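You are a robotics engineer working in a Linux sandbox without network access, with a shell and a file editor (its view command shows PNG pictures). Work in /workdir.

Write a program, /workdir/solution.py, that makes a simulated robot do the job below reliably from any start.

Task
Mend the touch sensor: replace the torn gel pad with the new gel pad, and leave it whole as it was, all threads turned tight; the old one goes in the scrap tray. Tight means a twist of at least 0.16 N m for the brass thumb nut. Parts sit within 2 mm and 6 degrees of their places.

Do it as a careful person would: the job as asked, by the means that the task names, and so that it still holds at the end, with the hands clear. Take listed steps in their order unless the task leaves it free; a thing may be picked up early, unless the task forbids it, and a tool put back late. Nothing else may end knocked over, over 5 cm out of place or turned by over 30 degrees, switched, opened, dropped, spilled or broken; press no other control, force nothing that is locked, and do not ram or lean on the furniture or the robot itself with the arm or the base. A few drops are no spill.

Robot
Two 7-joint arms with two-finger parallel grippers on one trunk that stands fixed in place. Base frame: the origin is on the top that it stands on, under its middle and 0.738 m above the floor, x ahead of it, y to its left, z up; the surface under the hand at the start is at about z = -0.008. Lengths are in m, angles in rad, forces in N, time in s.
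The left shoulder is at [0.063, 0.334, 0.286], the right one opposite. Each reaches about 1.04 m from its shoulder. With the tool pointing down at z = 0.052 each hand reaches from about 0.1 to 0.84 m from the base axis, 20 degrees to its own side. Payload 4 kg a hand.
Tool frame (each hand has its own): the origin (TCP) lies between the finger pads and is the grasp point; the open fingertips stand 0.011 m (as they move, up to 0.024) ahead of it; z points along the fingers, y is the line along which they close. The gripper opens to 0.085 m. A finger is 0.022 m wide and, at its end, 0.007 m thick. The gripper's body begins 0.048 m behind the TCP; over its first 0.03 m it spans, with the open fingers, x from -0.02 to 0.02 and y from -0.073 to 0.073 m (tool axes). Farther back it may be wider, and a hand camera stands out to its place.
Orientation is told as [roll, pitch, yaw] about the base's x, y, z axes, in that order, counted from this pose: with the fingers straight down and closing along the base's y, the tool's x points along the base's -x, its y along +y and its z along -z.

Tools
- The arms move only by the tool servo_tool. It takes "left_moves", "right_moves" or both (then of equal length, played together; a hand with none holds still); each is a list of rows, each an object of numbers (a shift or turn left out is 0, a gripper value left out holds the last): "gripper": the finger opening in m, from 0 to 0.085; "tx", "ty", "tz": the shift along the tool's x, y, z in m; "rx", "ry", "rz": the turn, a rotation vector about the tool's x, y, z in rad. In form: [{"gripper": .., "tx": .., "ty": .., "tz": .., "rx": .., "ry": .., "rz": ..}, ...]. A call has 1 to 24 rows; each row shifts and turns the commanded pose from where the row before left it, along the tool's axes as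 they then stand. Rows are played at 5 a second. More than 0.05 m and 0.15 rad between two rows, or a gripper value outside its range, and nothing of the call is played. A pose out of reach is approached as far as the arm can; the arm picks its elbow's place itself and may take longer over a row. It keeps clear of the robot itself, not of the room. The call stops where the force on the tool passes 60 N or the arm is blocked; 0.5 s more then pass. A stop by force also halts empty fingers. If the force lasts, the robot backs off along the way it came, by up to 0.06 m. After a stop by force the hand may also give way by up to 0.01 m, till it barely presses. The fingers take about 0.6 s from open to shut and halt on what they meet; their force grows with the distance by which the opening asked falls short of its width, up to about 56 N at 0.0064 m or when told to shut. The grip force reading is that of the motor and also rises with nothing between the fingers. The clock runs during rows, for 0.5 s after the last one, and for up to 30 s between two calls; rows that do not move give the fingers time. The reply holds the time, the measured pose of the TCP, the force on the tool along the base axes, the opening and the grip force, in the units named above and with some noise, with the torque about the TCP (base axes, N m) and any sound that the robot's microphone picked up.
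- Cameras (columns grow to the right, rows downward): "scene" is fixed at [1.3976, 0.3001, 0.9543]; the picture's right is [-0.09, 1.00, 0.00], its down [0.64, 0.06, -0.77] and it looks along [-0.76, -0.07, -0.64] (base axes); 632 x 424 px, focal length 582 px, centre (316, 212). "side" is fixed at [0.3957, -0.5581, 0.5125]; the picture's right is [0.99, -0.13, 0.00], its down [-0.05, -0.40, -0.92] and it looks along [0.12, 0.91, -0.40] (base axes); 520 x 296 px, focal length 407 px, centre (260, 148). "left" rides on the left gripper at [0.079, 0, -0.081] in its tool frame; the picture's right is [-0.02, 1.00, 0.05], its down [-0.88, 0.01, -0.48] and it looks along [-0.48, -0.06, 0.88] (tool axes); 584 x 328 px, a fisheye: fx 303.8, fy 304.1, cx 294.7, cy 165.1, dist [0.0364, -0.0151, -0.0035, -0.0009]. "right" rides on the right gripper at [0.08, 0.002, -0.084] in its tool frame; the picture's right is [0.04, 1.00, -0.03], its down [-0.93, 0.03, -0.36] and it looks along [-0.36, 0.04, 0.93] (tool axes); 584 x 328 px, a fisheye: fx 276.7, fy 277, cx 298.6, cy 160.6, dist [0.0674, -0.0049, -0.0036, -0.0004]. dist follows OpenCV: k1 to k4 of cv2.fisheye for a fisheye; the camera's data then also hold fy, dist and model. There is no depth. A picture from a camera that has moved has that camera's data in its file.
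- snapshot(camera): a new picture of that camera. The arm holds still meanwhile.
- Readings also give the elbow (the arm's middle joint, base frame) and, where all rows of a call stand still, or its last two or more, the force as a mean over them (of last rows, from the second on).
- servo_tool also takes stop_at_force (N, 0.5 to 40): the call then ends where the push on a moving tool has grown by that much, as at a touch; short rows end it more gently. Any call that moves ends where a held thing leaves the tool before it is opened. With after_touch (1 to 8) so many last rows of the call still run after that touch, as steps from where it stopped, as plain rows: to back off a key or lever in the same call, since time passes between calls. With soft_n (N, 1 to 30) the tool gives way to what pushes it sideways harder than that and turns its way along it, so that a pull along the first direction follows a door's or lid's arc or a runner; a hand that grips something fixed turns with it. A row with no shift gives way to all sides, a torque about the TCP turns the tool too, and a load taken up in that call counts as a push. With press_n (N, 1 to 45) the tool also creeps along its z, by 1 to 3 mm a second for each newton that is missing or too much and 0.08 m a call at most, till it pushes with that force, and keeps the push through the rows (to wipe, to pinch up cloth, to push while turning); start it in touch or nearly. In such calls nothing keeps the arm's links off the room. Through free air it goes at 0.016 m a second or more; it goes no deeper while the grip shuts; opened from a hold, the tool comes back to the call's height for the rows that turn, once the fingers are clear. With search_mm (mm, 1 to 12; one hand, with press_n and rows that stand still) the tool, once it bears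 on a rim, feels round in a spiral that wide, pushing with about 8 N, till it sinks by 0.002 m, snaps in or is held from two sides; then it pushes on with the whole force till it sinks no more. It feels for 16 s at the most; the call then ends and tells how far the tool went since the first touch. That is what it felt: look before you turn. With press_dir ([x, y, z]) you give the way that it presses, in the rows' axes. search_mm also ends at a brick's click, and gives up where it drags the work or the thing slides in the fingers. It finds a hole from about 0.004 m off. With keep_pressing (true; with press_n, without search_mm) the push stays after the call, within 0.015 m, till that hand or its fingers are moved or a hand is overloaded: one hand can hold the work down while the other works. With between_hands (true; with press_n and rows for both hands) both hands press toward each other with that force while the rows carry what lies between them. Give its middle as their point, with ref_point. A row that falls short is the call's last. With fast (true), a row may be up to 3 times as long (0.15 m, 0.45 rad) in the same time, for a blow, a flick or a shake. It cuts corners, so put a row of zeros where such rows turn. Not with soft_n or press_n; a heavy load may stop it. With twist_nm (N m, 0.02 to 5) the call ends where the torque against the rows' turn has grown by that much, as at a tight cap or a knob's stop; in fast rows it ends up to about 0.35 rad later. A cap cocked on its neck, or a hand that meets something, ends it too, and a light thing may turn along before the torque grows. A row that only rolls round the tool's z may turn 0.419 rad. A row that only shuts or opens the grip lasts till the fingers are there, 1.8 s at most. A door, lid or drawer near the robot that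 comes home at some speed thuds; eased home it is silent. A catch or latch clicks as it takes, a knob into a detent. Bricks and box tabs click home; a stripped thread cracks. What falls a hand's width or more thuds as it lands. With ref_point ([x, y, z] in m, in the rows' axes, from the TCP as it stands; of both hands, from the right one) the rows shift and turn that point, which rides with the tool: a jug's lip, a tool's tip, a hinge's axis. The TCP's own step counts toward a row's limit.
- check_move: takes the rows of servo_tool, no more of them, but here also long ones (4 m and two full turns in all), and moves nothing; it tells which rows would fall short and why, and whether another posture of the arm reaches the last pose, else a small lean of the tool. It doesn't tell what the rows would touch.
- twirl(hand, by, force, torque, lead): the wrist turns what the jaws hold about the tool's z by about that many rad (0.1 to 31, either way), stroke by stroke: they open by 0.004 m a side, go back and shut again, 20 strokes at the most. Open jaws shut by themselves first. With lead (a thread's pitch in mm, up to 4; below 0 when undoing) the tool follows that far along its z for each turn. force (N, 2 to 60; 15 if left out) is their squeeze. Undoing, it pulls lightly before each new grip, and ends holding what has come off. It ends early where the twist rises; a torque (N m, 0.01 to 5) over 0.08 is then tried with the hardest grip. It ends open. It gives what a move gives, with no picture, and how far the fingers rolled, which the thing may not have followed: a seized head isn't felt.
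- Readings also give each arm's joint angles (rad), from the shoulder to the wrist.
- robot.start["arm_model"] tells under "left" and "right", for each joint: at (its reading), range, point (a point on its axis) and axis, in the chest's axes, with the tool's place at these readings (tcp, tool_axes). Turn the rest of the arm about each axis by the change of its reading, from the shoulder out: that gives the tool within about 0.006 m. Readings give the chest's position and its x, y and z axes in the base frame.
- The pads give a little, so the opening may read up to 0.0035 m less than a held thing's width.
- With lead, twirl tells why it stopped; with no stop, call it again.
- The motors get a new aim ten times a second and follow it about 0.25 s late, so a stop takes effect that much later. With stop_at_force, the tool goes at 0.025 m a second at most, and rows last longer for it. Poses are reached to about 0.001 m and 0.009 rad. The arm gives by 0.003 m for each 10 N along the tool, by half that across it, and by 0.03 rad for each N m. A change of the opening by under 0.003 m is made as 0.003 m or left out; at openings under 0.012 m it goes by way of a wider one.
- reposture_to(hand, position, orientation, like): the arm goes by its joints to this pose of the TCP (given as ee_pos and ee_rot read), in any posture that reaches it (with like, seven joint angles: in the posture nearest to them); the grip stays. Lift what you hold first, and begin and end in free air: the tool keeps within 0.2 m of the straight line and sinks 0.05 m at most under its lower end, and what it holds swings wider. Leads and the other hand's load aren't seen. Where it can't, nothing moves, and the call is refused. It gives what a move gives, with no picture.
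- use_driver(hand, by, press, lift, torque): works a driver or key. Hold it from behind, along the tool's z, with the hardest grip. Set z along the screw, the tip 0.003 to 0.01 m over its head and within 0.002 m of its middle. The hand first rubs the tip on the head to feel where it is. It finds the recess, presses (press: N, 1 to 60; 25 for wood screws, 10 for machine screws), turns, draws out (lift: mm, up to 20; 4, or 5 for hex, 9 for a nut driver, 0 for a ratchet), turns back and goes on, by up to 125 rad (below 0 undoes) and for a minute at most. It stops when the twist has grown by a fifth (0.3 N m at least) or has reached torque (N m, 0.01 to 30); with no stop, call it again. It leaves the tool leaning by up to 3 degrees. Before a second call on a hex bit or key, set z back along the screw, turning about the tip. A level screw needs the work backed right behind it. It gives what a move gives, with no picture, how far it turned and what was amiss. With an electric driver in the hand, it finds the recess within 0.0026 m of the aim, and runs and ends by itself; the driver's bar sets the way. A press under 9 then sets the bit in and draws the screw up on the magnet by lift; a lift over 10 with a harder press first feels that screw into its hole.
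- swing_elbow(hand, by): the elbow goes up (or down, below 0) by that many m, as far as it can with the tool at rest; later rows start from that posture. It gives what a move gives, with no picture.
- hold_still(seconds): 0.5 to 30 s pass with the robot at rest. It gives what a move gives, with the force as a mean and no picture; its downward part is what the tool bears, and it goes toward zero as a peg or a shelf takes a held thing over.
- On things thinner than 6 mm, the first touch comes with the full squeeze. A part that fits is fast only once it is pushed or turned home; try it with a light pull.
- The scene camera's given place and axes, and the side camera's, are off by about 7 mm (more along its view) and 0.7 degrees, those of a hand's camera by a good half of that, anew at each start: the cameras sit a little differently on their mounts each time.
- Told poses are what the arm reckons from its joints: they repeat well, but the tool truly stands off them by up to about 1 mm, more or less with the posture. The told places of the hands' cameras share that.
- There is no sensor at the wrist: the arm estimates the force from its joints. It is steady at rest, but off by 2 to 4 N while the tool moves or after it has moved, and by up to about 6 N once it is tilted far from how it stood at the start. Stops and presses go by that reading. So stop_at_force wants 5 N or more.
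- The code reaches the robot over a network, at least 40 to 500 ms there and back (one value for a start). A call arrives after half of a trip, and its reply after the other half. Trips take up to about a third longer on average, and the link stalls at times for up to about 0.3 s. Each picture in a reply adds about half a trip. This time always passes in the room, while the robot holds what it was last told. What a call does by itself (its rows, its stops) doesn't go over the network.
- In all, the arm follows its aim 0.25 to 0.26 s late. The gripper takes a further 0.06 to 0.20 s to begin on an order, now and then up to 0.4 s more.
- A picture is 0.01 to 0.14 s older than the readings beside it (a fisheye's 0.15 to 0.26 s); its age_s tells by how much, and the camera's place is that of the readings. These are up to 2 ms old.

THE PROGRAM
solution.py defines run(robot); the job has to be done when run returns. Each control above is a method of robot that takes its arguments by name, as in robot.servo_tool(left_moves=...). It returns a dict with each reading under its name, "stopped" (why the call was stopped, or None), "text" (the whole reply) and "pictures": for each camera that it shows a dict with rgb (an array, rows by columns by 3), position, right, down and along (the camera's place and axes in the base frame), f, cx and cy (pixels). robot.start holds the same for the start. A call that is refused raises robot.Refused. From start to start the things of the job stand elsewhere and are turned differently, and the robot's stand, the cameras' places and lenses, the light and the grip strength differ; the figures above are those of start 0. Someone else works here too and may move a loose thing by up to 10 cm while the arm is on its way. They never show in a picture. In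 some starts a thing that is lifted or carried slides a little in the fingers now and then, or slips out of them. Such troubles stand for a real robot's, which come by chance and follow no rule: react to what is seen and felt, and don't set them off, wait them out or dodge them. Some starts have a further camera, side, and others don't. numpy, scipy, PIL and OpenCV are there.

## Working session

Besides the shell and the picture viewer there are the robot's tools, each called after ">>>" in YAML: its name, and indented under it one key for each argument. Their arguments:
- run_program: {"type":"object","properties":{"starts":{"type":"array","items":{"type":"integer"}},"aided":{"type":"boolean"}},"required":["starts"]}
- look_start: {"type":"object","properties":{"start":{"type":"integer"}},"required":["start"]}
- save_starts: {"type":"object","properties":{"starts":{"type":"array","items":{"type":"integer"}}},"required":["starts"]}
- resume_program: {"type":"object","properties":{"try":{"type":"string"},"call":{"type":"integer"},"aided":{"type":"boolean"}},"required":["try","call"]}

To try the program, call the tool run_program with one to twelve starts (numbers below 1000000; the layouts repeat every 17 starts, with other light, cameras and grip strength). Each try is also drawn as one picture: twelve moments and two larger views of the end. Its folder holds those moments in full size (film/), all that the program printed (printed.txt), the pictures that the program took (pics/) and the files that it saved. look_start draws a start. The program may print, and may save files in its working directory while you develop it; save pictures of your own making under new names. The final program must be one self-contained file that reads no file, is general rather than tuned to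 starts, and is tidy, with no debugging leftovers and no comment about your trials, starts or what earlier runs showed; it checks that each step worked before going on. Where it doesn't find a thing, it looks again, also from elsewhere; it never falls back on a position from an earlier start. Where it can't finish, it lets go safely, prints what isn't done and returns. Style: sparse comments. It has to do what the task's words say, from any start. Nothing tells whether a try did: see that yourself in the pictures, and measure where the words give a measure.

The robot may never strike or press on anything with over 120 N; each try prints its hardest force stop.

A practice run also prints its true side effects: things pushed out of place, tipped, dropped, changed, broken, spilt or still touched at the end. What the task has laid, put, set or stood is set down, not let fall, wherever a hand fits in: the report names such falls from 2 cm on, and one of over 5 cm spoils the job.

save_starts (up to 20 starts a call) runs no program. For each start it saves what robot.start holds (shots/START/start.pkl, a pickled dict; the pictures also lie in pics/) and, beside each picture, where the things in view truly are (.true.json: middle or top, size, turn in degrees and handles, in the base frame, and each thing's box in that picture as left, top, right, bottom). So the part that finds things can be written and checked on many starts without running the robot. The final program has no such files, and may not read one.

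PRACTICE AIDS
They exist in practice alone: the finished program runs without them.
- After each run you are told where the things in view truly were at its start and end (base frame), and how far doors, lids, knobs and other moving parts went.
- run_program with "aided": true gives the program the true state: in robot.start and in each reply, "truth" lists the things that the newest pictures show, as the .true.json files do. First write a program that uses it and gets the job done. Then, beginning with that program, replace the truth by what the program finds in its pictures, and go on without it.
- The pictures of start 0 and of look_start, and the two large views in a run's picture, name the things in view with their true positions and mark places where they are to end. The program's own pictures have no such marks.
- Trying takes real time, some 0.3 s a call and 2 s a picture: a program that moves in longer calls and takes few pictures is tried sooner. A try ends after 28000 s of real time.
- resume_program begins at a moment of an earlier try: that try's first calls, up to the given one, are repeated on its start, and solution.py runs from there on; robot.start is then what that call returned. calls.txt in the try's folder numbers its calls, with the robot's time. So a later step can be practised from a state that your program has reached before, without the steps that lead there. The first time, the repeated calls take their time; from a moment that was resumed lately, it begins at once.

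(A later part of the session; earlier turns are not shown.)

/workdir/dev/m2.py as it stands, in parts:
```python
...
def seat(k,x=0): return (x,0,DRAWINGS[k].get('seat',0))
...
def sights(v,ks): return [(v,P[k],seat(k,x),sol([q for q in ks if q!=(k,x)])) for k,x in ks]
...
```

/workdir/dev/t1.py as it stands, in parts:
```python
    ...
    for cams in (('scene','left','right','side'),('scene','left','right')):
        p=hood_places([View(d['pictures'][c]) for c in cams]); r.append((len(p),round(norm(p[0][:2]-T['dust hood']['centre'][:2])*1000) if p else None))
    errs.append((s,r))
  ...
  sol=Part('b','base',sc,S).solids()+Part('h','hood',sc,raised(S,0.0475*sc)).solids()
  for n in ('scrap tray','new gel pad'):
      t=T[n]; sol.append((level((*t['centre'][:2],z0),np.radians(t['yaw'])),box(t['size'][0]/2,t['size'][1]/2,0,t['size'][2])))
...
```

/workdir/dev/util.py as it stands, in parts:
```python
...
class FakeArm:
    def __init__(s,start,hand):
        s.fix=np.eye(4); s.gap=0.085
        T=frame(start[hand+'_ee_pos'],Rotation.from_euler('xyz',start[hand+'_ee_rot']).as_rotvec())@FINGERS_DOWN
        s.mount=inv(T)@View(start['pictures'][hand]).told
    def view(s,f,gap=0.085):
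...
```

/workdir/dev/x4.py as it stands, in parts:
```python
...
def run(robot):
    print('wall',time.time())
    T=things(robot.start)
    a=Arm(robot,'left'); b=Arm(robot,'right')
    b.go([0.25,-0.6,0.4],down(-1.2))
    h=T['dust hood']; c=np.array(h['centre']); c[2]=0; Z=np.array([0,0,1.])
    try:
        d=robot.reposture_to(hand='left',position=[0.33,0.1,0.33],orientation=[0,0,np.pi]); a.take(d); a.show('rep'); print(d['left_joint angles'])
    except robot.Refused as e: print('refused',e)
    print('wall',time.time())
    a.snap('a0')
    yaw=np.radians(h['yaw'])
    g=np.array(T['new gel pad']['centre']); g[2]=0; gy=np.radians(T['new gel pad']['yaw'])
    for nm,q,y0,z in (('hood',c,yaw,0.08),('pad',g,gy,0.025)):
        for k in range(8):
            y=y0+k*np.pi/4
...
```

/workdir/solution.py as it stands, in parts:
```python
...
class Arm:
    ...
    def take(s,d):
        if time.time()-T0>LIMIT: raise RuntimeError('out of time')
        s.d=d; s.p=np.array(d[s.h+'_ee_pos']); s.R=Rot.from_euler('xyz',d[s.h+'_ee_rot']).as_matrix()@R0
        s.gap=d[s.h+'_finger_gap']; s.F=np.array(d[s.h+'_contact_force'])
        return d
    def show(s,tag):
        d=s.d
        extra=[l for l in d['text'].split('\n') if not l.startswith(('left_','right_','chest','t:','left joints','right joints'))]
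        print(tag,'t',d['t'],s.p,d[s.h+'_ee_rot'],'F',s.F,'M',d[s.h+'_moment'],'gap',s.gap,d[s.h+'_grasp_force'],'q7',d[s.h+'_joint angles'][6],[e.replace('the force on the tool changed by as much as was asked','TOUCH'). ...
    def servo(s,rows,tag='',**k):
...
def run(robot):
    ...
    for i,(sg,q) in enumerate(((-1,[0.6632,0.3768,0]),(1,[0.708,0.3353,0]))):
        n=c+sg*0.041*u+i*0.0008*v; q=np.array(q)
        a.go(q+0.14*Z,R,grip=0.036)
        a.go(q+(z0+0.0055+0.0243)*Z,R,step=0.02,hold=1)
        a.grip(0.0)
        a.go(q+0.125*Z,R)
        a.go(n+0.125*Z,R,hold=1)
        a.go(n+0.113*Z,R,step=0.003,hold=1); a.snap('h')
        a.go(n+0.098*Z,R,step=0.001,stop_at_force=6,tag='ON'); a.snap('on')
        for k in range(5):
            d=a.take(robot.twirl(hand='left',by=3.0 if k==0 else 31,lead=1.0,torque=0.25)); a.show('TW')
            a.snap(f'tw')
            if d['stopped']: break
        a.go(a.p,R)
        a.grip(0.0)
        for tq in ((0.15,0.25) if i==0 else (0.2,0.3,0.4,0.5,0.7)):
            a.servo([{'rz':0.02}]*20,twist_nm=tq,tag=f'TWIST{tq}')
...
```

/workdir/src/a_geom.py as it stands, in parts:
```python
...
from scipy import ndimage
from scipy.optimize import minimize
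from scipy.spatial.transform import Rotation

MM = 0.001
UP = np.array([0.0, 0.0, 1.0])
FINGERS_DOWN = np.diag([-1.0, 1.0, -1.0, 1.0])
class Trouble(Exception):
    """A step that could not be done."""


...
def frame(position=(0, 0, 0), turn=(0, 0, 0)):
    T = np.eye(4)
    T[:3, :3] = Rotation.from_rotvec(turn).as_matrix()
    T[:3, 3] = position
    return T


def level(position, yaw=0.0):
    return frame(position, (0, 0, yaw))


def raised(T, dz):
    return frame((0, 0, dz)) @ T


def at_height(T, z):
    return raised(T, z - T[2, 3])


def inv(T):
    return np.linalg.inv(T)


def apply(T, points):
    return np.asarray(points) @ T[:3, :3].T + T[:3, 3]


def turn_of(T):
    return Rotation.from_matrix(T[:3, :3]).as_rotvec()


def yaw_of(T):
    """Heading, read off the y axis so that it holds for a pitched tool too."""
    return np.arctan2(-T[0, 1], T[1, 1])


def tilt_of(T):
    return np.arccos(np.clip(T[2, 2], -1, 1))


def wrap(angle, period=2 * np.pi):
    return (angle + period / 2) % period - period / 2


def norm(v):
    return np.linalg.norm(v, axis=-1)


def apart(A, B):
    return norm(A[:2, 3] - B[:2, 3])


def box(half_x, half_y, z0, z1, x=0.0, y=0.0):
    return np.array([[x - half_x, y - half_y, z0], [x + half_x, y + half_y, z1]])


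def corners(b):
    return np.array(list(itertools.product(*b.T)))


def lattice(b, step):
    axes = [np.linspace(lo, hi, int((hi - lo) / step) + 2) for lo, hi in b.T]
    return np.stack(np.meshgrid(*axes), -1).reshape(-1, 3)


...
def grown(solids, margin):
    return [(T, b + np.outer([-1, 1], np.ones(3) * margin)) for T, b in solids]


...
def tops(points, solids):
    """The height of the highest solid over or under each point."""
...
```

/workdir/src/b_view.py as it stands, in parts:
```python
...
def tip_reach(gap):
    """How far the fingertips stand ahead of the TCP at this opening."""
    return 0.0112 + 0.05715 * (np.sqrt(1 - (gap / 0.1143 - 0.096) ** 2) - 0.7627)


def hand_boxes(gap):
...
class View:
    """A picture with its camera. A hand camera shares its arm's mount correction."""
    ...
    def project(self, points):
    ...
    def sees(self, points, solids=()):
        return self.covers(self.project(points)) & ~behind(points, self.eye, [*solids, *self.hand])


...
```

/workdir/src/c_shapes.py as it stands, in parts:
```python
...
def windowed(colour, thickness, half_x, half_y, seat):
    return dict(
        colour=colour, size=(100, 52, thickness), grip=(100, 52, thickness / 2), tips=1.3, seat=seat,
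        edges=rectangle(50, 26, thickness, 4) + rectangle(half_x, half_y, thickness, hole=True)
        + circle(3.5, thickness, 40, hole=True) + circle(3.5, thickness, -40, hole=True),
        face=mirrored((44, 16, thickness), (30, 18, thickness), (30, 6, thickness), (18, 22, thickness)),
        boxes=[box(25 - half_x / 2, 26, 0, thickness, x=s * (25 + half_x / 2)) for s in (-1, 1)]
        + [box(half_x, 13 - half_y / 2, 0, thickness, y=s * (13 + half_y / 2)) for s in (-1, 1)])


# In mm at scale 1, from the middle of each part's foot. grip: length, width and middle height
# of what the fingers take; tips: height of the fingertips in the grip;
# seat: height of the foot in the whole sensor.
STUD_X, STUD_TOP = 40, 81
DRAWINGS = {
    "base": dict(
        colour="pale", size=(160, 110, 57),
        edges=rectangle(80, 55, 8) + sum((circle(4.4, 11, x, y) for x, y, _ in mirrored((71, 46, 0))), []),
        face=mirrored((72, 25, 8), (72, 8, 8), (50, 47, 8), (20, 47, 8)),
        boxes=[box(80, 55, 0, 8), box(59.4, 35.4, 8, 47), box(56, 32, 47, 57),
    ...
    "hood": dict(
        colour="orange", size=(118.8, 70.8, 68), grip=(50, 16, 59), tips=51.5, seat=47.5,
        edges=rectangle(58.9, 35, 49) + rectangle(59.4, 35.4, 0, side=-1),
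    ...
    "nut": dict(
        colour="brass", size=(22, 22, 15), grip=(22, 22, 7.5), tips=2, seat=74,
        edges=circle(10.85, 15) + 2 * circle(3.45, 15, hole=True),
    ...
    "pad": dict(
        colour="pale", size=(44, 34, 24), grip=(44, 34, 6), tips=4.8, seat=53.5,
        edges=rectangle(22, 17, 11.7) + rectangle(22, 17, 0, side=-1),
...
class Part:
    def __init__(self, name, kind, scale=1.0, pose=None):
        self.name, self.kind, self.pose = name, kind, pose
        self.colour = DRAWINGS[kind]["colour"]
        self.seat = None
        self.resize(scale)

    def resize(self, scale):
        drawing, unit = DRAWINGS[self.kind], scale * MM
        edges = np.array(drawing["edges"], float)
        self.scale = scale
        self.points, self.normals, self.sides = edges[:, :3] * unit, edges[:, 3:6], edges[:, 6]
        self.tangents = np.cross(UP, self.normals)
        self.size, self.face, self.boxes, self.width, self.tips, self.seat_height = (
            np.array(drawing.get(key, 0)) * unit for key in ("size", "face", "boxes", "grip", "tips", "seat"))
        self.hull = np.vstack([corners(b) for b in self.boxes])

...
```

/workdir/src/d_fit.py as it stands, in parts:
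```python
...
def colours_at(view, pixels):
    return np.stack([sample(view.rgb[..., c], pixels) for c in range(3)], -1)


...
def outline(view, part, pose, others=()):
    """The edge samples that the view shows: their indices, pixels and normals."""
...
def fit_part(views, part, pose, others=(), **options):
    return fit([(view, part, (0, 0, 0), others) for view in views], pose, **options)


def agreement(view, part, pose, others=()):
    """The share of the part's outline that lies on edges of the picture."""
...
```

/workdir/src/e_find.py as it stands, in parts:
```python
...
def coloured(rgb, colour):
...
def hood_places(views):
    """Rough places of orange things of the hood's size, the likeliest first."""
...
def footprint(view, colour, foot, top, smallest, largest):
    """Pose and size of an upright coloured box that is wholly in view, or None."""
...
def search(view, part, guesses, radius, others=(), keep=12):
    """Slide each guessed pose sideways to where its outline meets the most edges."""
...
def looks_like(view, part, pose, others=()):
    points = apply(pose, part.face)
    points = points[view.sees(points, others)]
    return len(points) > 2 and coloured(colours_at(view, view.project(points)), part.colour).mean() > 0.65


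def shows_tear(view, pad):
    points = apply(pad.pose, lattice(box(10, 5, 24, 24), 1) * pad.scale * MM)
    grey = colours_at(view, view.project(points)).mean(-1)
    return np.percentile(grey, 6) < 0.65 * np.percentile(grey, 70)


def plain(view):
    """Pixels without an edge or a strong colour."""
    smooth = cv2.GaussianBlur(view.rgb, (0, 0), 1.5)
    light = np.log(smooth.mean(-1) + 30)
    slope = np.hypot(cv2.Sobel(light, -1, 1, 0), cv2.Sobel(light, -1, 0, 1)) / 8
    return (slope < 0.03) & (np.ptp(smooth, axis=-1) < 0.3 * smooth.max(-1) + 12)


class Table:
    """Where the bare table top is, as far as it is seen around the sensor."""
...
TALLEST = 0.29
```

View /tmp/a.png

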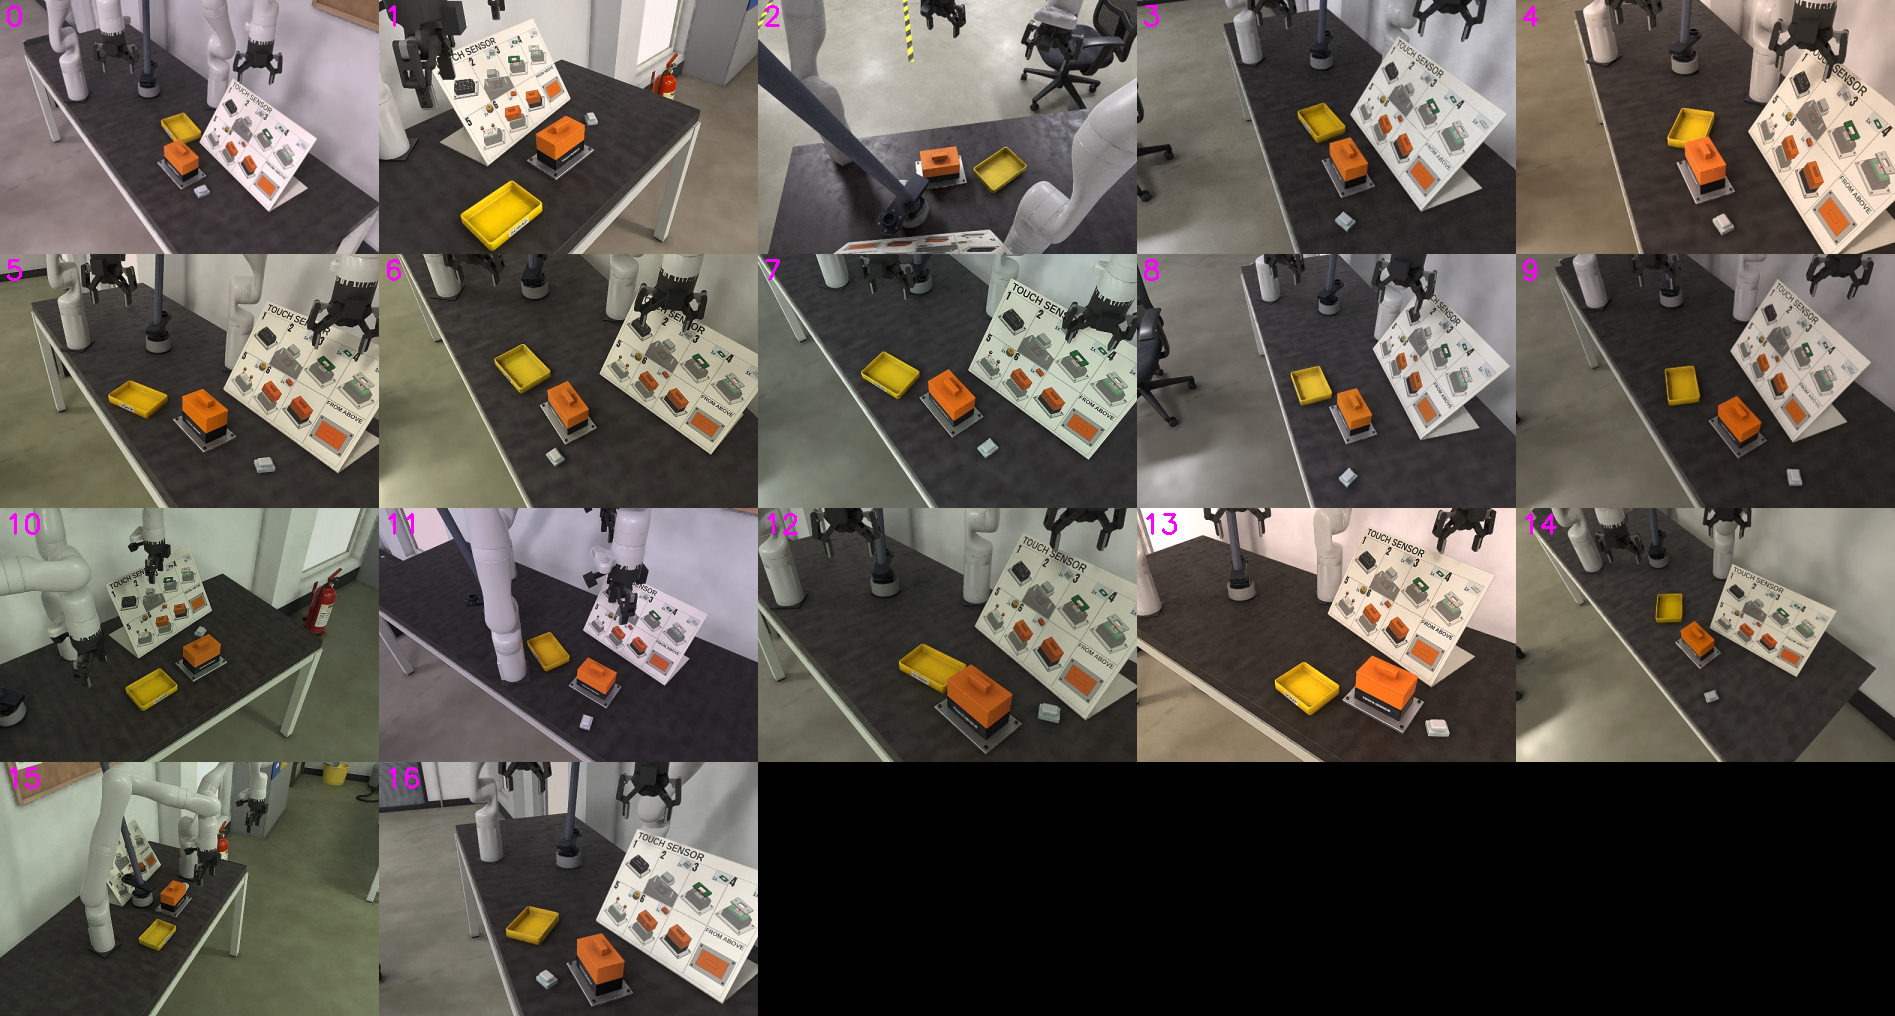

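```bash
cd /workdir; python3 - <<'E'
import re
p='src/a_geom.py'; s=open(p).read()
s=s.replace("from scipy.optimize import minimize\n","")
s=s.replace('''def raised(T, dz):''','''def tool(position, yaw, lean=0.0):
    """Fingers down, leaning about the line along which they close."""
    return level(position, yaw) @ frame(turn=(0, lean, 0)) @ FINGERS_DOWN


def between(A, B, share):
    T = A @ frame(turn=turn_of(inv(A) @ B) * share)
    T[:3, 3] += (B - A)[:3, 3] * share
    return T


def raised(T, dz):''')
s=s.replace('''def wrap(angle''','''def lean_of(T):
    return np.arctan2(T[2, 0], -T[2, 2])


def wrap(angle''')
open(p,'w').write(s)
p='src/c_shapes.py'; s=open(p).read()
s=s.replace("grip=(100, 52, thickness / 2)","width=52").replace("grip=(50, 16, 59)","width=16").replace("grip=(22, 22, 7.5)","width=22").replace("grip=(44, 34, 6)","width=34")
s=s.replace('''# In mm at scale 1, from the middle of each part's foot. grip: length, width and middle height
# of what the fingers take; tips: height of the fingertips in the grip;
# seat: height of the foot in the whole sensor.''','''# In mm at scale 1, from the middle of each part's foot. width: between the fingers;
# tips: height of the fingertips in the grip; seat: height of the foot in the whole sensor.''')
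s=s.replace('"boxes", "grip", "tips"','"boxes", "width", "tips"')
open(p,'w').write(s)
E
cat > src/f_arm.py <<'E'
# ---------------------------------------------------------------- the arms

def rows_along(poses):
    steps = [inv(A) @ B for A, B in zip(poses, poses[1:])]
    return [dict(zip(("tx", "ty", "tz", "rx", "ry", "rz"), map(float, [*S[:3, 3], *turn_of(S)]))) for S in steps]


class Arm:
    WRIST = np.array([0, 0, -0.31])
    CAMERA = box(0.03, 0.035, -0.11, -0.065, x=0.085)

    def __init__(self, robot, hand):
        self.robot, self.hand = robot, hand
        model = robot.start["arm_model"][hand]
        self.shoulder = np.add(robot.start["chest position"], [*model["point"][0][:2], model["point"][1][2]])
        self.sense = np.sign(model["axis"][0][2])
        self.read(robot.start)
        self.forget_aim()
        self.mount = inv(self.pose) @ View(robot.start["pictures"][hand]).told
        self.fix = np.eye(4)
        self.stowed = False

    def read(self, reply):
        position, angles, self.gap, self.squeeze, self.joints = (
            reply[f"{self.hand}_{key}"] for key in ("ee_pos", "ee_rot", "finger_gap", "grasp_force", "joint angles"))
        self.pose = frame(position, Rotation.from_euler("xyz", angles).as_rotvec()) @ FINGERS_DOWN
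        self.stopped, self.text = reply["stopped"] or "", reply["text"]

    def forget_aim(self):
        self.aim, self.readings = self.pose, 1

    def bearing(self, point):
        return np.arctan2(*(point - self.shoulder)[1::-1])

    def twist(self, pose):
        """The wrist's roll, from the middle of its range."""
        return wrap(yaw_of(pose) - self.bearing(apply(pose, self.WRIST)) - np.pi)

    def strain(self, pose):
        """How awkward a pose is; infinite if it is out of reach."""
        wrist, twist = apply(pose, self.WRIST) - self.shoulder, abs(self.twist(pose))
        if not 0.26 < norm(wrist) < 0.71 or norm(wrist[:2]) < 0.17 or twist > 2.4:
            return np.inf
        return 0.5 * twist ** 2 + 3 * abs(lean_of(pose)) + 30 * max(0, abs(norm(wrist) - 0.475) - 0.185)

    def sweep(self, start, end):
        """Poses from start to end that wind the wrist the right way and keep off the arm's own base."""
        roll = self.sense * self.joints[6]
        a, b = ([*(apply(T, self.WRIST) - self.shoulder), self.twist(T), lean_of(T)] for T in (start, end))
        a[3] = roll + wrap(a[3] - roll)
        count = min(16, int(max(apart(start, end) / 0.039, abs(b[3] - a[3]) / 0.25)) + 1)
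        nearest, poses = min(0.3, norm(a[:2]), norm(b[:2])), []
        for x, y, z, twist, lean in np.linspace(a, b, count + 1)[1:-1]:
            out = max(1, nearest / np.hypot(x, y))
            wrist = self.shoulder + [x * out, y * out, z]
            poses.append(tool(wrist, self.bearing(wrist) + np.pi + twist, lean) @ frame(-self.WRIST))
        return [start, *poses, end]

    def can_follow(self, poses):
        try:
            reply = self.robot.check_move(**{f"{self.hand}_moves": rows_along([self.aim, *poses])})
        except self.robot.Refused:
            return False
        note("short" in reply["text"] and ("   check", reply["text"][:150], poses[-1][:3, 3]))
        return "short" not in reply["text"]

    def servo(self, rows, **options):
        self.read(self.robot.servo_tool(**{f"{self.hand}_moves": rows}, **options))
        if self.stopped:
            self.forget_aim()

    def move(self, *goals, gap=None, step=0.04, rest=0, touch=None):
        """Go through the goals. With touch (N), tell whether something was met on the way."""
        path = [self.aim]
        for goal in goals:
            start, change = path[-1], inv(path[-1]) @ goal
            count = int(np.ceil(max(norm(change[:3, 3]) / step, norm(turn_of(change)) / 0.135, 0.1)))
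            path += [between(start, goal, (k + 1) / count) for k in range(count)]
        path += path[-1:] * rest
        for first in range(1, len(path), 24):
            piece = path[first:first + 24]
            rows = rows_along([self.aim, *piece])
            if gap is not None:
                rows[0]["gripper"] = float(gap)
            self.servo(rows, **({"stop_at_force": touch} if touch else {}))
            if touch and "force" in self.stopped:
                return True
            miss = inv(piece[-1]) @ self.pose
            if self.stopped or norm(miss[:3, 3]) > 4 * MM or norm(turn_of(miss)) > 0.028:
                self.forget_aim()
                note("   miss", miss[:3, 3], turn_of(miss), self.text[-300:])
                raise Trouble(self.stopped or "the arm fell short")
            # Rows add to the commanded pose, which the readings only scatter around.
            self.readings += 1
            self.aim = between(piece[-1], self.pose, 1 / min(self.readings, 12))
        return False

    def touch_down(self, goal, expected, step=2 * MM):
        """Sink toward the goal until something bears the tool; a stop above the expected height must repeat."""
        for _ in range(4):
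            before = self.pose[2, 3]
            if not self.move(goal, step=step, touch=7):
                return False
            note("   touch at", round((self.pose[2, 3] - expected) / MM, 1), (self.pose - goal)[:2, 3] / MM)
            if self.pose[2, 3] < expected + MM or self.pose[2, 3] > before - MM:
                break
        return True

    def press(self, force, **options):
        self.servo([{"tz": 0.0}] * 8, press_n=force, **options)
        note("   press", force, options, self.pose[:3, 3], self.stopped, self.text.split("chest axes")[-1][60:])
        self.forget_aim()

    def grip(self, gap):
        self.servo([{"gripper": float(np.clip(gap, 0, 0.085))}, {"tz": 0.0}, {"tz": 0.0}])

    def twirl(self, **options):
        self.read(self.robot.twirl(hand=self.hand, **options))
        note("   twirl", options, self.pose[:3, 3], self.gap, self.stopped, self.text.split("fingers rolled")[-1][:8])
        self.forget_aim()

    def reposture(self, radius, height, lean):
        """Untwist the arm, with the wrist at that radius and height and at its present bearing."""
        bearing = self.bearing(apply(self.pose, self.WRIST))
        wrist = apply(level(self.shoulder * [1, 1, 0], bearing), (radius, 0, height))
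        pose = tool(wrist, bearing + np.pi, lean) @ frame(-self.WRIST)
        if self.pose[2, 3] < 0.4:
            self.move(at_height(self.aim, 0.42))
        self.read(self.robot.reposture_to(
            hand=self.hand, position=pose[:3, 3].tolist(),
            orientation=Rotation.from_matrix((pose @ FINGERS_DOWN)[:3, :3]).as_euler("xyz").tolist(),
            like=[float(self.sense * bearing), 0.2, 0.0, 1.2, 0.0, 1.2, 0.0]))
        note("   reposture", self.hand, self.joints, self.stopped)
        self.forget_aim()

    def stow(self):
        if not self.stowed:
            self.reposture(0.2, 0.9, 1.2)
            self.stowed = True

    def unstow(self):
        self.reposture(0.38, 0.73, 0.2)
        self.stowed = False

    def view(self):
        return View(self.robot.snapshot(camera=self.hand)["pictures"][self.hand], self)


E
cat > src/g_bench.py <<'E'
# ---------------------------------------------------------------- the bench: what is where, and ways across it

class Bench:
    def __init__(self, robot):
        self.robot = robot
        self.arms = [Arm(robot, "left"), Arm(robot, "right")]
        self.arm = self.table = self.tray = self.held = self.in_hand = None
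        self.base, self.hood = Part("base", "base"), Part("dust hood", "hood")
        self.nuts = [Part("first thumb nut", "nut"), Part("second thumb nut", "nut")]
        self.plate, self.ring = Part("clamp plate", "plate"), Part("light ring", "ring")
        self.torn, self.new = Part("torn gel pad", "pad"), Part("new gel pad", "pad")
        self.parts = [self.base, self.hood, *self.nuts, self.plate, self.ring, self.torn, self.new]
        self.sights = []

    @property
    def ground(self):
        return self.base.pose[2, 3]

    def solids(self, without=None):
        found = [solid for part in self.parts if part.pose is not None and part not in (without, self.held)
                 for solid in part.solids()]
        return found + (tray_solids(*self.tray) if self.tray else [])

    def hand_points(self, poses, gap):
        points = np.vstack([lattice(b, 0.012) for b in (*hand_boxes(gap), Arm.CAMERA)])
        return np.vstack([apply(T, points) for T in poses])

    def hazard(self, points):
        return self.table.hazard(points) if self.table else np.full(len(points), TALLEST)

    def route(self, goal, gap):
        """Up, across and down to the goal, as low as is clear."""
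        start = self.arm.aim
        if apart(start, goal) < 0.006 and norm(turn_of(inv(start) @ goal)) < 0.1:
            return [at_height(start, max(start[2, 3], goal[2, 3])), goal]
        way = self.arm.sweep(at_height(start, 0), at_height(goal, 0))
        points = self.hand_points(way, max(gap, self.arm.gap))
        if self.held:
            load = np.vstack([lattice(b, 0.015) for b in self.held.boxes])
            points = np.vstack([points, *(apply(T @ self.in_hand, load) for T in way)])
        below = np.maximum(tops(points, grown(self.solids(), (0.015, 0.015, 0))), self.hazard(points))
        height = max((np.maximum(below, 0.01) - points[:, 2]).max() + 0.025, min(start[2, 3], goal[2, 3]))
        heights = np.linspace(max(height, start[2, 3]), max(height, goal[2, 3]), len(way))
        return [*(raised(T, z) for T, z in zip(way, heights)), goal]

    def attainable(self, poses, gap, without=None):
        """Those of the tool poses that the hand can get to, the ones clear of anything unknown first."""
        solids, risks = grown(self.solids(without), (3 * MM, 3 * MM, 0)), []
        for pose in itertools.islice((T for T in poses if np.isfinite(self.arm.strain(T))), 120):
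            points = self.hand_points([pose], gap)
            if (points[:, 2] > tops(points, solids) - 0.5 * MM).all():
                risks.append((max(0, np.ceil((self.hazard(points) - points[:, 2]).max() / 0.015)), pose))
        for risk, pose in sorted(risks, key=lambda item: item[0])[:30]:
            if self.arm.can_follow(self.route(pose, gap)):
                note(risk > 0 and ("   risk", risk))
                yield pose

    def go(self, goal, gap=None):
        self.arm.move(*self.route(goal, gap or self.arm.gap), gap=gap, rest=2)

    def look(self, point, distance, twist=0.0, lean=0.35):
        """A picture of a place from about that distance and side, or None."""
        arm = self.arm
        gap = None if self.held else 0.085
        aside = frame(-apply(arm.mount, (0, -0.12 * distance, distance)))
        poses = [raised(tool(point, arm.bearing(point) + np.pi + twist + turn, lean + nod) @ aside, higher)
                 for higher, nod, turn in itertools.product((0, 0.06), (0, 0.3, -0.35, 0.6, -0.7), (0, -0.5, 0.5))]
        for pose in self.attainable(poses, gap or arm.gap):
            self.go(pose, gap)
            return arm.view()
        return None

    def looks(self, point, distance, twists, lean=0.35):
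        return filter(None, (self.look(point, distance, twist, lean) for twist in twists))

    # ------------------------------------------------------------ the sensor

    def place_of(self, part):
        side = 2 * self.nuts.index(part) - 1 if part.kind == "nut" else 0
        return side * STUD_X, 0, DRAWINGS[part.kind].get("seat", 0)

    def add_sights(self, views):
        shown = [self.hood] if self.seated(self.hood) else [self.plate, *self.nuts]
        for view, part in itertools.product(views, [self.base, *shown]):
            others = [] if part is self.hood else grown(self.solids(part), (0, 0, -MM))
            self.sights.append((view, part, self.place_of(part), others))

    def set_sensor(self, pose, scale):
        for part in self.parts:
            built_in = part is not self.new and part.pose is part.seat
            part.resize(scale)
            part.seat = pose @ frame(np.array(self.place_of(part)) * scale * MM)
            if built_in:
                part.pose = part.seat

    def seated(self, part):
        return part.pose is part.seat

    def fit_sensor(self, free, reaches):
        pose = fit(self.sights, self.base.pose, free, reaches)
        self.set_sensor(pose, self.base.scale)
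        scores = [agreement(view, part, part.seat, others) for view, part, _, others in self.sights]
        note("sensor", pose[:3, 3], np.degrees(yaw_of(pose)), self.base.scale, self.arm.fix[:3, 3], turn_of(self.arm.fix), np.round(scores, 2))
        return np.mean(scores)

    def rough_places(self):
        yield from hood_places([View(p) for p in self.robot.start["pictures"].values()])[:2]
        for arm in self.arms:
            arm.stow()
        cameras = self.robot.start["pictures"]
        yield from hood_places([View(self.robot.snapshot(camera=c)["pictures"][c]) for c in cameras])[:3]

    def use(self, arm):
        for other in self.arms:
            if other is not arm:
                other.stow()
        if arm is not self.arm or arm.stowed:
            arm.unstow()
        self.arm = arm

    def find_sensor(self):
        """Find the closed sensor from high up; gives the pictures."""
        for place in self.rough_places():
            self.use(min(self.arms, key=lambda arm: abs(norm((place - arm.shoulder)[:2]) - 0.45)))
            views = list(self.looks(place, 0.37, (-1.1, 0, 1.1)))
            for view in views:
                outline_seen = footprint(view, "orange", 0.043, 0.093, (0.095, 0.055), (0.145, 0.095))
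                if outline_seen is None:
                    continue
                self.arm.fix[:], self.sights = np.eye(4), []
                self.set_sensor(at_height(outline_seen[0], -0.005), outline_seen[1][0] / 0.119)
                self.add_sights([view])
                self.fit_sensor(FLAT + (2,) + SCALE, (10, 6, 4))
                self.sights = []
                self.add_sights(views)
                if self.fit_sensor(FLAT + (2,) + SCALE + MOUNT, (16, 12, 8, 5, 3, 2, 2)) > 0.6:
                    return views
        raise Trouble("the sensor was not found")

    def measure_sensor(self):
        """Close pictures from three sides fix the sensor and the camera's mount, and a touch its height."""
        arm = self.arm
        for twist, lean in ((1.4, 0), (0, 0.6), (-1.4, 0), (0, -0.1)):
            self.add_sights(self.looks(apply(self.hood.pose, (0, 0, 0.02)), 0.23, [twist], lean))
        self.fit_sensor(FLAT + (2,) + SCALE + MOUNT, (8, 5, 3, 2, 2))
        top = self.hood.boxes[0][1]
        poses = [self.hood.pose @ tool(top * [0.76 * end, 0, 1] + UP * tip_reach(0), yaw)
                 for end in (-1, 1) for yaw in (0, np.pi)]
        for pose in itertools.islice(self.attainable((raised(T, 0.01) for T in sorted(poses, key=arm.strain)), 0), 2):
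            self.go(pose, 0.0)
            if arm.touch_down(raised(pose, -0.022), -1, step=MM):
                error = arm.pose[2, 3] - pose[2, 3] + 0.01
                note("height error", error)
                if abs(error) < 6 * MM:
                    self.set_sensor(raised(self.base.pose, error), self.base.scale)
                    if self.fit_sensor(FLAT + SCALE + MOUNT, (5, 3, 2, 2)) > 0.6:
                        return
        raise Trouble("the sensor could not be measured")

    def measure_studs(self):
        self.add_sights(self.looks(self.plate.pose[:3, 3], 0.18, (-1.2, 0, 1.2), lean=0))
        if self.fit_sensor(FLAT + SCALE + MOUNT, (4, 3, 2, 2)) < 0.55:
            raise Trouble("the opened sensor is not as the leaflet shows it")

    def survey(self):
        views = self.find_sensor()
        self.spot_tray(views)
        self.table = Table(views, self.base.pose, self.solids())
        self.measure_sensor()
        self.spot_tray(views)
        self.find(self.new, self.base.pose[:3, 3], views)
        views += self.looks(self.base.pose[:3, 3] * 0.35 + self.find_tray() * 0.65, 0.45, (-0.8, 0.8))
        self.table = Table(views, self.base.pose, self.solids())
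        note(dump(self, views))

    # ------------------------------------------------------------ loose things

    def scan(self, centre, distance):
        """Pictures of a place from several sides, then of the table around it."""
        yield from self.looks(centre, distance, (0, 1.2))
        yield from self.looks(centre, 0.45, (-1.2, 0))
        for bearing in np.arange(6) * np.pi / 3:
            point = apply(level(centre, bearing), (0.27, 0, 0))
            if self.table.read(self.table.outside, point[None])[0] < 0.08:
                yield from self.looks(point, 0.4, [0])

    def spot_tray(self, views):
        for view in views:
            tray = footprint(view, "yellow", self.ground + 0.004, self.ground + 0.026, (0.11, 0.08), (0.19, 0.14))
            if tray:
                self.tray = tray
                note("tray", tray[0][:3, 3], np.degrees(yaw_of(tray[0])), tray[1])
                return True
        return False

    def find_tray(self):
        if not self.spot_tray(self.scan((self.tray[0] if self.tray else self.base.pose)[:3, 3], 0.36)):
            raise Trouble("the scrap tray was not found")
        return self.tray[0][:3, 3]

    def sightings(self, view, part, centre):
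        """Poses in which the part may be lying in this picture, the likeliest first."""
        others = self.solids(part)
        deck = apply(self.base.pose, (0, 0.02, 0))
        deck[2] = tops(deck[None], others)[0]
        yaws = np.linspace(0, np.pi, 1 if part.kind == "nut" else 30, endpoint=False)
        found = []
        for middle, radius in (([*centre[:2], self.ground], 0.75 * view.eye[2]), (deck, 0.06)):
            for pose in search(view, part, [level(middle, yaw) for yaw in yaws], radius, others):
                if self.table.read(self.table.outside, pose[None, :3, 3])[0] < 0.04:
                    pose = fit_part([view], part, pose, others, reaches=(5, 3, 2))
                    found.append((agreement(view, part, pose, others), pose))
        found.sort(key=lambda item: -item[0])
        note("   sightings", [(round(s, 2), T[:3, 3]) for s, T in found[:4]])
        return [pose for score, pose in found if score > 0.5]

    def confirm(self, part, pose):
        """Take a close look from two sides, and keep the pose if the part is there."""
        others, views = self.solids(part), []
        for view in self.looks(apply(pose, part.size * UP / 2), 0.2, (-0.7, 0.7), lean=0.1):
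            views.append(view)
            pose = fit_part(views, part, pose, others, free=FREE, reaches=(8, 5, 3, 2, 2))
            scores = [agreement(v, part, pose, others) for v in views]
            note("   confirm", part.name, pose[:3, 3], np.degrees([yaw_of(pose), tilt_of(pose)]), np.round(scores, 2))
            if min(scores) < 0.5 or not self.right_one(view, part, pose):
                return False
        if not views:
            return False
        if tilt_of(pose) < 0.07:
            pose = level(pose[:3, 3], yaw_of(pose))
            if abs(pose[2, 3] - self.ground) < 2.5 * MM:
                pose = fit_part(views, part, at_height(pose, self.ground), others)
        part.pose = pose
        return True

    def right_one(self, view, part, pose):
        if part.kind == "pad" and shows_tear(view, part, pose) != (part is self.torn):
            return False
        return looks_like(view, part, pose, self.solids(part))

    def find(self, part, centre, views=()):
        part.pose, tried = None, []
        for view in itertools.chain(views, self.scan(centre, 0.3)):
            fresh = (T for T in self.sightings(view, part, centre) if sum(apart(T, t) < 0.015 for t in tried) < 2)
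            for pose in itertools.islice(fresh, 2):
                if self.confirm(part, pose):
                    return
                tried.append(pose)
        raise Lost(f"the {part.name} was not found")


E
cat > src/h_job.py <<'E'
# ---------------------------------------------------------------- the repair

class Repair(Bench):
    PLAY = 0.014
    TIGHT = 0.3

    def grasps(self, part):
        """Tool poses that take the part where it lies, the handiest first."""
        yaws = np.linspace(0, 2 * np.pi, 12 if part.kind == "nut" else 2, endpoint=False)
        leans = [0] if part.kind == "nut" and self.on_stud(part) else (0, 0.2, -0.2, 0.4, -0.4, 0.6)
        poses = [part.pose @ tool(UP * max(part.tips, part.tips - 2 * MM + 0.012 * abs(np.sin(lean))), yaw, lean)
                 @ frame(-UP * tip_reach(part.width)) for yaw in yaws for lean in leans]
        if self.seated(part):
            poses = [raised(T, 2 * MM * (abs(lean_of(T)) > 0.1)) for T in poses]
        return sorted(poses, key=self.arm.strain)

    def on_stud(self, nut):
        return apart(nut.pose, nut.seat) < 2.5 * MM and tilt_of(nut.pose) < 0.3

    def ranked(self, goals, grasp):
        """Tool poses for (cost, pose) goals of a part in that grasp, with their cost, the best first."""
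        poses = [(cost + self.arm.strain(goal @ grasp), goal @ grasp) for cost, goal in goals]
        return sorted(poses, key=lambda item: item[0])

    def destination(self, part, goals, grasp):
        poses = (pose for _, pose in self.ranked(goals, grasp))
        return next(self.attainable(poses, part.width + self.PLAY, part), None)

    def plan(self, part, goals):
        """A grasp that serves both where the part lies and at one of the goals, or None."""
        back = inv(part.pose)
        poses = sorted(self.grasps(part), key=lambda T: self.arm.strain(T) + self.ranked(goals, back @ T)[0][0])
        for pose in itertools.islice(self.attainable(poses, part.width + self.PLAY, part), 8):
            if self.destination(part, goals, back @ pose) is not None:
                return pose
        return None

    # ------------------------------------------------------------ goals

    def free_spots(self, part):
        table = self.table
        standing = [np.zeros(3), *(arm.shoulder * [1, 1, 0] for arm in self.arms)]
        solids = self.solids(part) + (grown(self.new.solids(), 0.03) if part is self.hood else [])
        free = table.mask & (tops(table.grid, grown(solids, table.CELL)) < -0.5)
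        for foot in standing:
            free &= norm(table.grid - foot) > 0.1
        room = ndimage.distance_transform_edt(free) * table.CELL
        # The top certainly spans what stands on it.
        known = np.vstack([standing, *(apply(T, corners(b)) for T, b in self.solids())])
        span = cv2.convexHull(np.float32(known[:, :2]))
        centres = table.grid[::3, ::3][room[::3, ::3] > 0.025]
        beyond = np.array([max(0, -cv2.pointPolygonTest(span, tuple(map(float, c[:2])), True)) for c in centres])
        reach = norm((centres - self.arm.shoulder)[:, :2])
        costs = (4 * norm(centres - self.base.pose[:3, 3]) + 10 * beyond
                 + 12 * np.maximum(0, 0.1 - table.read(table.inside, centres))
                 + 30 * np.maximum(0, abs(reach - 0.46) - 0.14))
        rim, spots = lattice(box(*part.size[:2] / 2, 0, 0), 0.015), []
        for yaw in yaw_of(self.base.pose) + np.arange(8) * np.pi / 4:
            margin = table.read(room, centres[:, None] + apply(level((0, 0, 0), yaw), rim)).min(1)
            total = costs + 100 * np.maximum(0, 0.032 - margin) + 100 * (margin < 0.015)
            spots += [(total[k], level(centres[k], yaw)) for k in np.argsort(total)[:16:2] if total[k] < 100]
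        return spots

    def tray_spots(self, part):
        pose, size = self.tray
        return [(20 * abs(x), pose @ level((x, 0, 0), yaw))
                for x in (0, -size[0] / 6, size[0] / 6) for yaw in np.arange(12) * np.pi / 6]

    def seats(self, part):
        turns = np.linspace(0, 2 * np.pi, 12 if part.kind == "nut" else 2, endpoint=False)
        as_it_was = part.kind not in ("nut", "pad")
        return [(turn * as_it_was, part.seat @ level((0, 0, 0), turn)) for turn in turns]

    def set_aside(self, part):
        return part.pose[2, 3] < self.ground + 0.03 and apart(part.pose, self.base.pose) > 0.05

    def in_tray(self, part):
        pose, size = self.tray
        points = apply(inv(pose) @ part.pose, part.hull)
        return (np.abs(points[:, :2]) < size / 2).all() and points[:, 2].min() < 0.006

    # ------------------------------------------------------------ handling

    def locate(self, part):
        """Look at the part from just above where it should be, and search for it if it is not there."""
        gap, others = min(0.085, part.width + 0.03), self.solids(part)
        centre = part.pose[:3, 3]
        above = None if part.strayed else next(self.attainable((raised(T, 0.06) for T in self.grasps(part)), gap), None)
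        found = False
        if above is not None:
            self.go(above, gap)
            view = self.arm.view()
            on_sensor = apart(part.pose, part.seat) < 0.01
            free = FLAT if not on_sensor else (2,) if part.kind == "nut" else FREE
            poses = [fit_part([view], part, part.pose, others, free=free, reaches=reaches)
                     for reaches in ((3, 2, 2), (8, 5, 3, 2), (16, 10, 5, 3, 2))]
            scores = [agreement(view, part, pose, others) - 0.03 * k for k, pose in enumerate(poses)]
            pose = poses[np.argmax(scores)]
            found = max(scores) > 0.6 and self.right_one(view, part, pose)
            note("locate", part.name, np.round(scores, 2), found, pose[:3, 3], (inv(part.pose) @ pose)[:3, 3] / MM, np.degrees(turn_of(inv(part.pose) @ pose)))
            if found:
                part.pose = pose
        if not found:
            self.find(part, centre)
        part.strayed = False
        if self.at_seat(part):
            part.pose = part.seat

    def at_seat(self, part):
        off = inv(part.seat) @ part.pose
        askew = 0 if part.kind == "nut" else abs(wrap(yaw_of(off), np.pi))
        return norm(off[:2, 3]) < 1.5 * MM and abs(off[2, 3]) < 1.5 * MM and max(askew, tilt_of(off)) < 0.06

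    def holds(self, part):
        return self.arm.squeeze > 8 and abs(self.arm.gap - part.width) < 3 * MM

    def pick(self, part, grasp):
        arm, gap = self.arm, part.width + self.PLAY
        screwed = part.kind == "nut" and self.on_stud(part)
        if screwed:
            grasp = self.over_stud(part, yaw_of(grasp), 5.5 * MM)
        self.go(raised(grasp, 0.04), gap)
        if arm.touch_down(grasp, grasp[2, 3], step=5 * MM) and arm.pose[2, 3] > grasp[2, 3] + 2 * MM:
            raise Trouble("something is in the fingers' way")
        if screwed:
            self.unscrew(part)
            grasp = part.pose @ tool(UP * (part.tips + tip_reach(part.width)), 0)
        else:
            arm.grip(part.width - 0.011)
        note("   grip", arm.gap, arm.squeeze, part.width, (inv(grasp) @ arm.pose)[:3, 3] / MM, "twist", round(arm.twist(grasp), 2), round(lean_of(grasp), 2))
        if not self.holds(part):
            raise Trouble("the fingers missed it")
        self.in_hand = inv(grasp) @ part.pose
        if not screwed:
            self.in_hand[[0, 2], 3] = (inv(arm.pose) @ part.pose)[[0, 2], 3]
        self.held = part

    def lift(self):
        on_sensor = apart(self.held.pose, self.base.pose) < 0.06
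        self.arm.move(raised(self.arm.aim, 0.03), step=2.5 * MM if on_sensor else 0.01)

    def carry(self, goals, hover):
        """Take the held part to above the best of the goals; gives the tool's pose at the goal."""
        pose = self.destination(self.held, goals, inv(self.in_hand))
        if pose is None:
            raise Trouble("its place is out of reach")
        self.go(raised(pose, hover))
        return pose

    def release(self, height=None):
        part, arm = self.held, self.arm
        pose = arm.pose @ self.in_hand
        part.pose = level([*pose[:2, 3], pose[2, 3] if height is None else height], yaw_of(pose))
        self.held = None
        arm.grip(part.width + self.PLAY)
        arm.move(raised(arm.aim, 0.03), step=0.01)

    def set_down(self, pose):
        if not self.arm.touch_down(raised(pose, -0.012), pose[2, 3]):
            raise Trouble("nothing bears it there")
        self.release((pose @ self.in_hand)[2, 3])

    def put_aside(self, part):
        self.lift()
        self.set_down(self.carry(self.free_spots(part), 0.025))

    def put_in_tray(self, part):
        self.lift()
        for _ in range(3):
            self.find_tray()
            pose = self.carry(self.tray_spots(part), 0.04)
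            if tray_shown(self.arm.view(), *self.tray, grown(part.solids(self.arm.pose @ self.in_hand), 0.005)):
                return self.set_down(pose)
        raise Trouble("the tray is not under it")

    def fit_in_hand(self, start):
        view, part, others = self.arm.view(), self.held, self.solids()
        poses = [fit_part([view], part, self.arm.pose @ start, others, free=FREE, reaches=reaches)
                 for reaches in ((3, 2, 2), (8, 5, 3, 2), (20, 12, 6, 3, 2))]
        scores = [agreement(view, part, pose, others) - 0.04 * k for k, pose in enumerate(poses)]
        best = poses[np.argmax(scores)]
        index = outline(view, part, best, others)[0]
        before, after = (view.project(apply(T, part.points[index])) for T in (self.arm.pose @ start, best))
        moved = norm(after - before).mean() if max(scores) > 0.45 else np.inf
        note("   in hand", np.round(scores, 2), round(moved, 2), (inv(self.arm.pose) @ best - start)[:3, 3] / MM, np.degrees(turn_of(inv(self.arm.pose @ start) @ best)))
        return inv(self.arm.pose) @ best, moved

    def put_on_seat(self, part):
        arm = self.arm
        seen, moved = self.fit_in_hand(self.in_hand)
        if moved > 8:
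            self.release()
            raise Trouble("it lay badly in the fingers")
        self.lift()
        clear = (DRAWINGS["nut"]["seat"] + 15 if part is self.hood else STUD_TOP) * part.scale * MM - part.seat_height
        pose = self.carry(self.seats(part), clear + 0.015)
        if not self.holds(part) or self.fit_in_hand(seen)[1] > 2.5:
            raise Trouble("it slid in the fingers")
        rest = {"hood": 0.011, "nut": clear - 2.5 * MM}.get(part.kind, 0)
        arm.touch_down(raised(pose, -0.005), pose[2, 3] + rest, step=1.5 * MM)
        if arm.pose[2, 3] > pose[2, 3] + rest + 1.5 * MM:
            arm.press(12, search_mm=3)
        if arm.pose[2, 3] > pose[2, 3] + rest + 1.5 * MM:
            raise Trouble("it did not go on")
        if part is self.hood:
            for force in (20, 34, 45):
                arm.press(force)
                if "snap" in arm.text:
                    break
        if part.kind == "nut":
            self.screw_on(part)
        else:
            self.release(part.seat[2, 3])

    # ------------------------------------------------------------ the nuts

    def over_stud(self, nut, yaw, tips):
        """The tool's pose with the fingertips that high over the plate, where they pass over the gel."""
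        return tool(nut.seat[:3, 3] + UP * (tips + tip_reach(nut.width)), yaw)

    def unscrew(self, nut):
        arm = self.arm
        nut.tight = False
        for k in range(8):
            arm.twirl(by=-31.0, lead=-1.0, force=30 if k < 3 else 60)
            if "come off" in arm.stopped:
                return arm.grip(nut.width - 0.011)
            if "nothing" in arm.stopped:
                break
            arm.move(self.over_stud(nut, yaw_of(arm.pose), 5.5 * MM), gap=nut.width + 0.01)
        raise Trouble("it did not come off its stud")

    def screw_on(self, nut):
        arm = self.arm
        self.held, nut.pose = None, raised(nut.seat, 0)
        for k in range(8):
            arm.twirl(by=31.0 if k else 5.0, lead=1.0, torque=self.TIGHT)
            nut.tight = "twist" in arm.stopped
            if arm.stopped:
                break
            arm.move(self.over_stud(nut, yaw_of(arm.pose), 8 * MM))
        arm.grip(nut.width + self.PLAY)
        arm.move(raised(arm.aim, 0.03), step=0.01)

    # ------------------------------------------------------------ the steps

    def free_hand(self):
        """Set down whatever is still held, and rise."""
        arm, part = self.arm, self.held
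        if part and arm.squeeze > 8:
            try:
                return self.put_aside(part)
            except Trouble as trouble:
                print(f"{part.name}: {trouble}")
            if self.held and arm.squeeze > 8:
                arm.touch_down(at_height(arm.aim, self.ground), -1, step=3 * MM)
                self.release()
        if self.held:
            part.pose, part.strayed, self.held = at_height(arm.pose @ self.in_hand, self.ground), True, None
        arm.grip(arm.gap + self.PLAY)
        arm.move(raised(arm.aim, 0.04), step=0.01)

    def bring(self, part, goals, put, done):
        """Look at the part and move it, until it is seen to be where it belongs."""
        note("=== bring", part.name, put.__name__)
        for _ in range(9):
            try:
                self.locate(part)
                if done(part):
                    return
                grasp, way = self.plan(part, goals(part)), put
                if grasp is None:
                    grasp, way = self.plan(part, self.free_spots(part)), self.put_aside
                if grasp is None:
                    raise Lost(f"the {part.name} cannot be grasped where it lies")
                self.pick(part, grasp)
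                way(part)
            except (Trouble, self.robot.Refused) as trouble:
                print(f"{part.name}: {trouble}")
                self.free_hand()
        raise Lost(f"the {part.name} could not be brought to its place")

    def take_off(self, part):
        self.bring(part, self.free_spots, self.put_aside, self.set_aside)
        if part is self.hood:
            self.measure_studs()

    def scrap(self, part):
        self.bring(part, self.tray_spots, self.put_in_tray, self.in_tray)

    def install(self, part):
        self.bring(part, self.seats, self.put_on_seat, lambda p: self.seated(p) and (p.tight or p.kind != "nut"))


def run(robot):
    job = Repair(robot)
    covers = [job.hood, *job.nuts, job.plate, job.ring]
    steps = ([("take off", job.take_off, part) for part in covers] + [("scrap", job.scrap, job.torn)]
             + [("fit", job.install, part) for part in (job.new, *covers[::-1])])
    try:
        job.survey()
        while steps:
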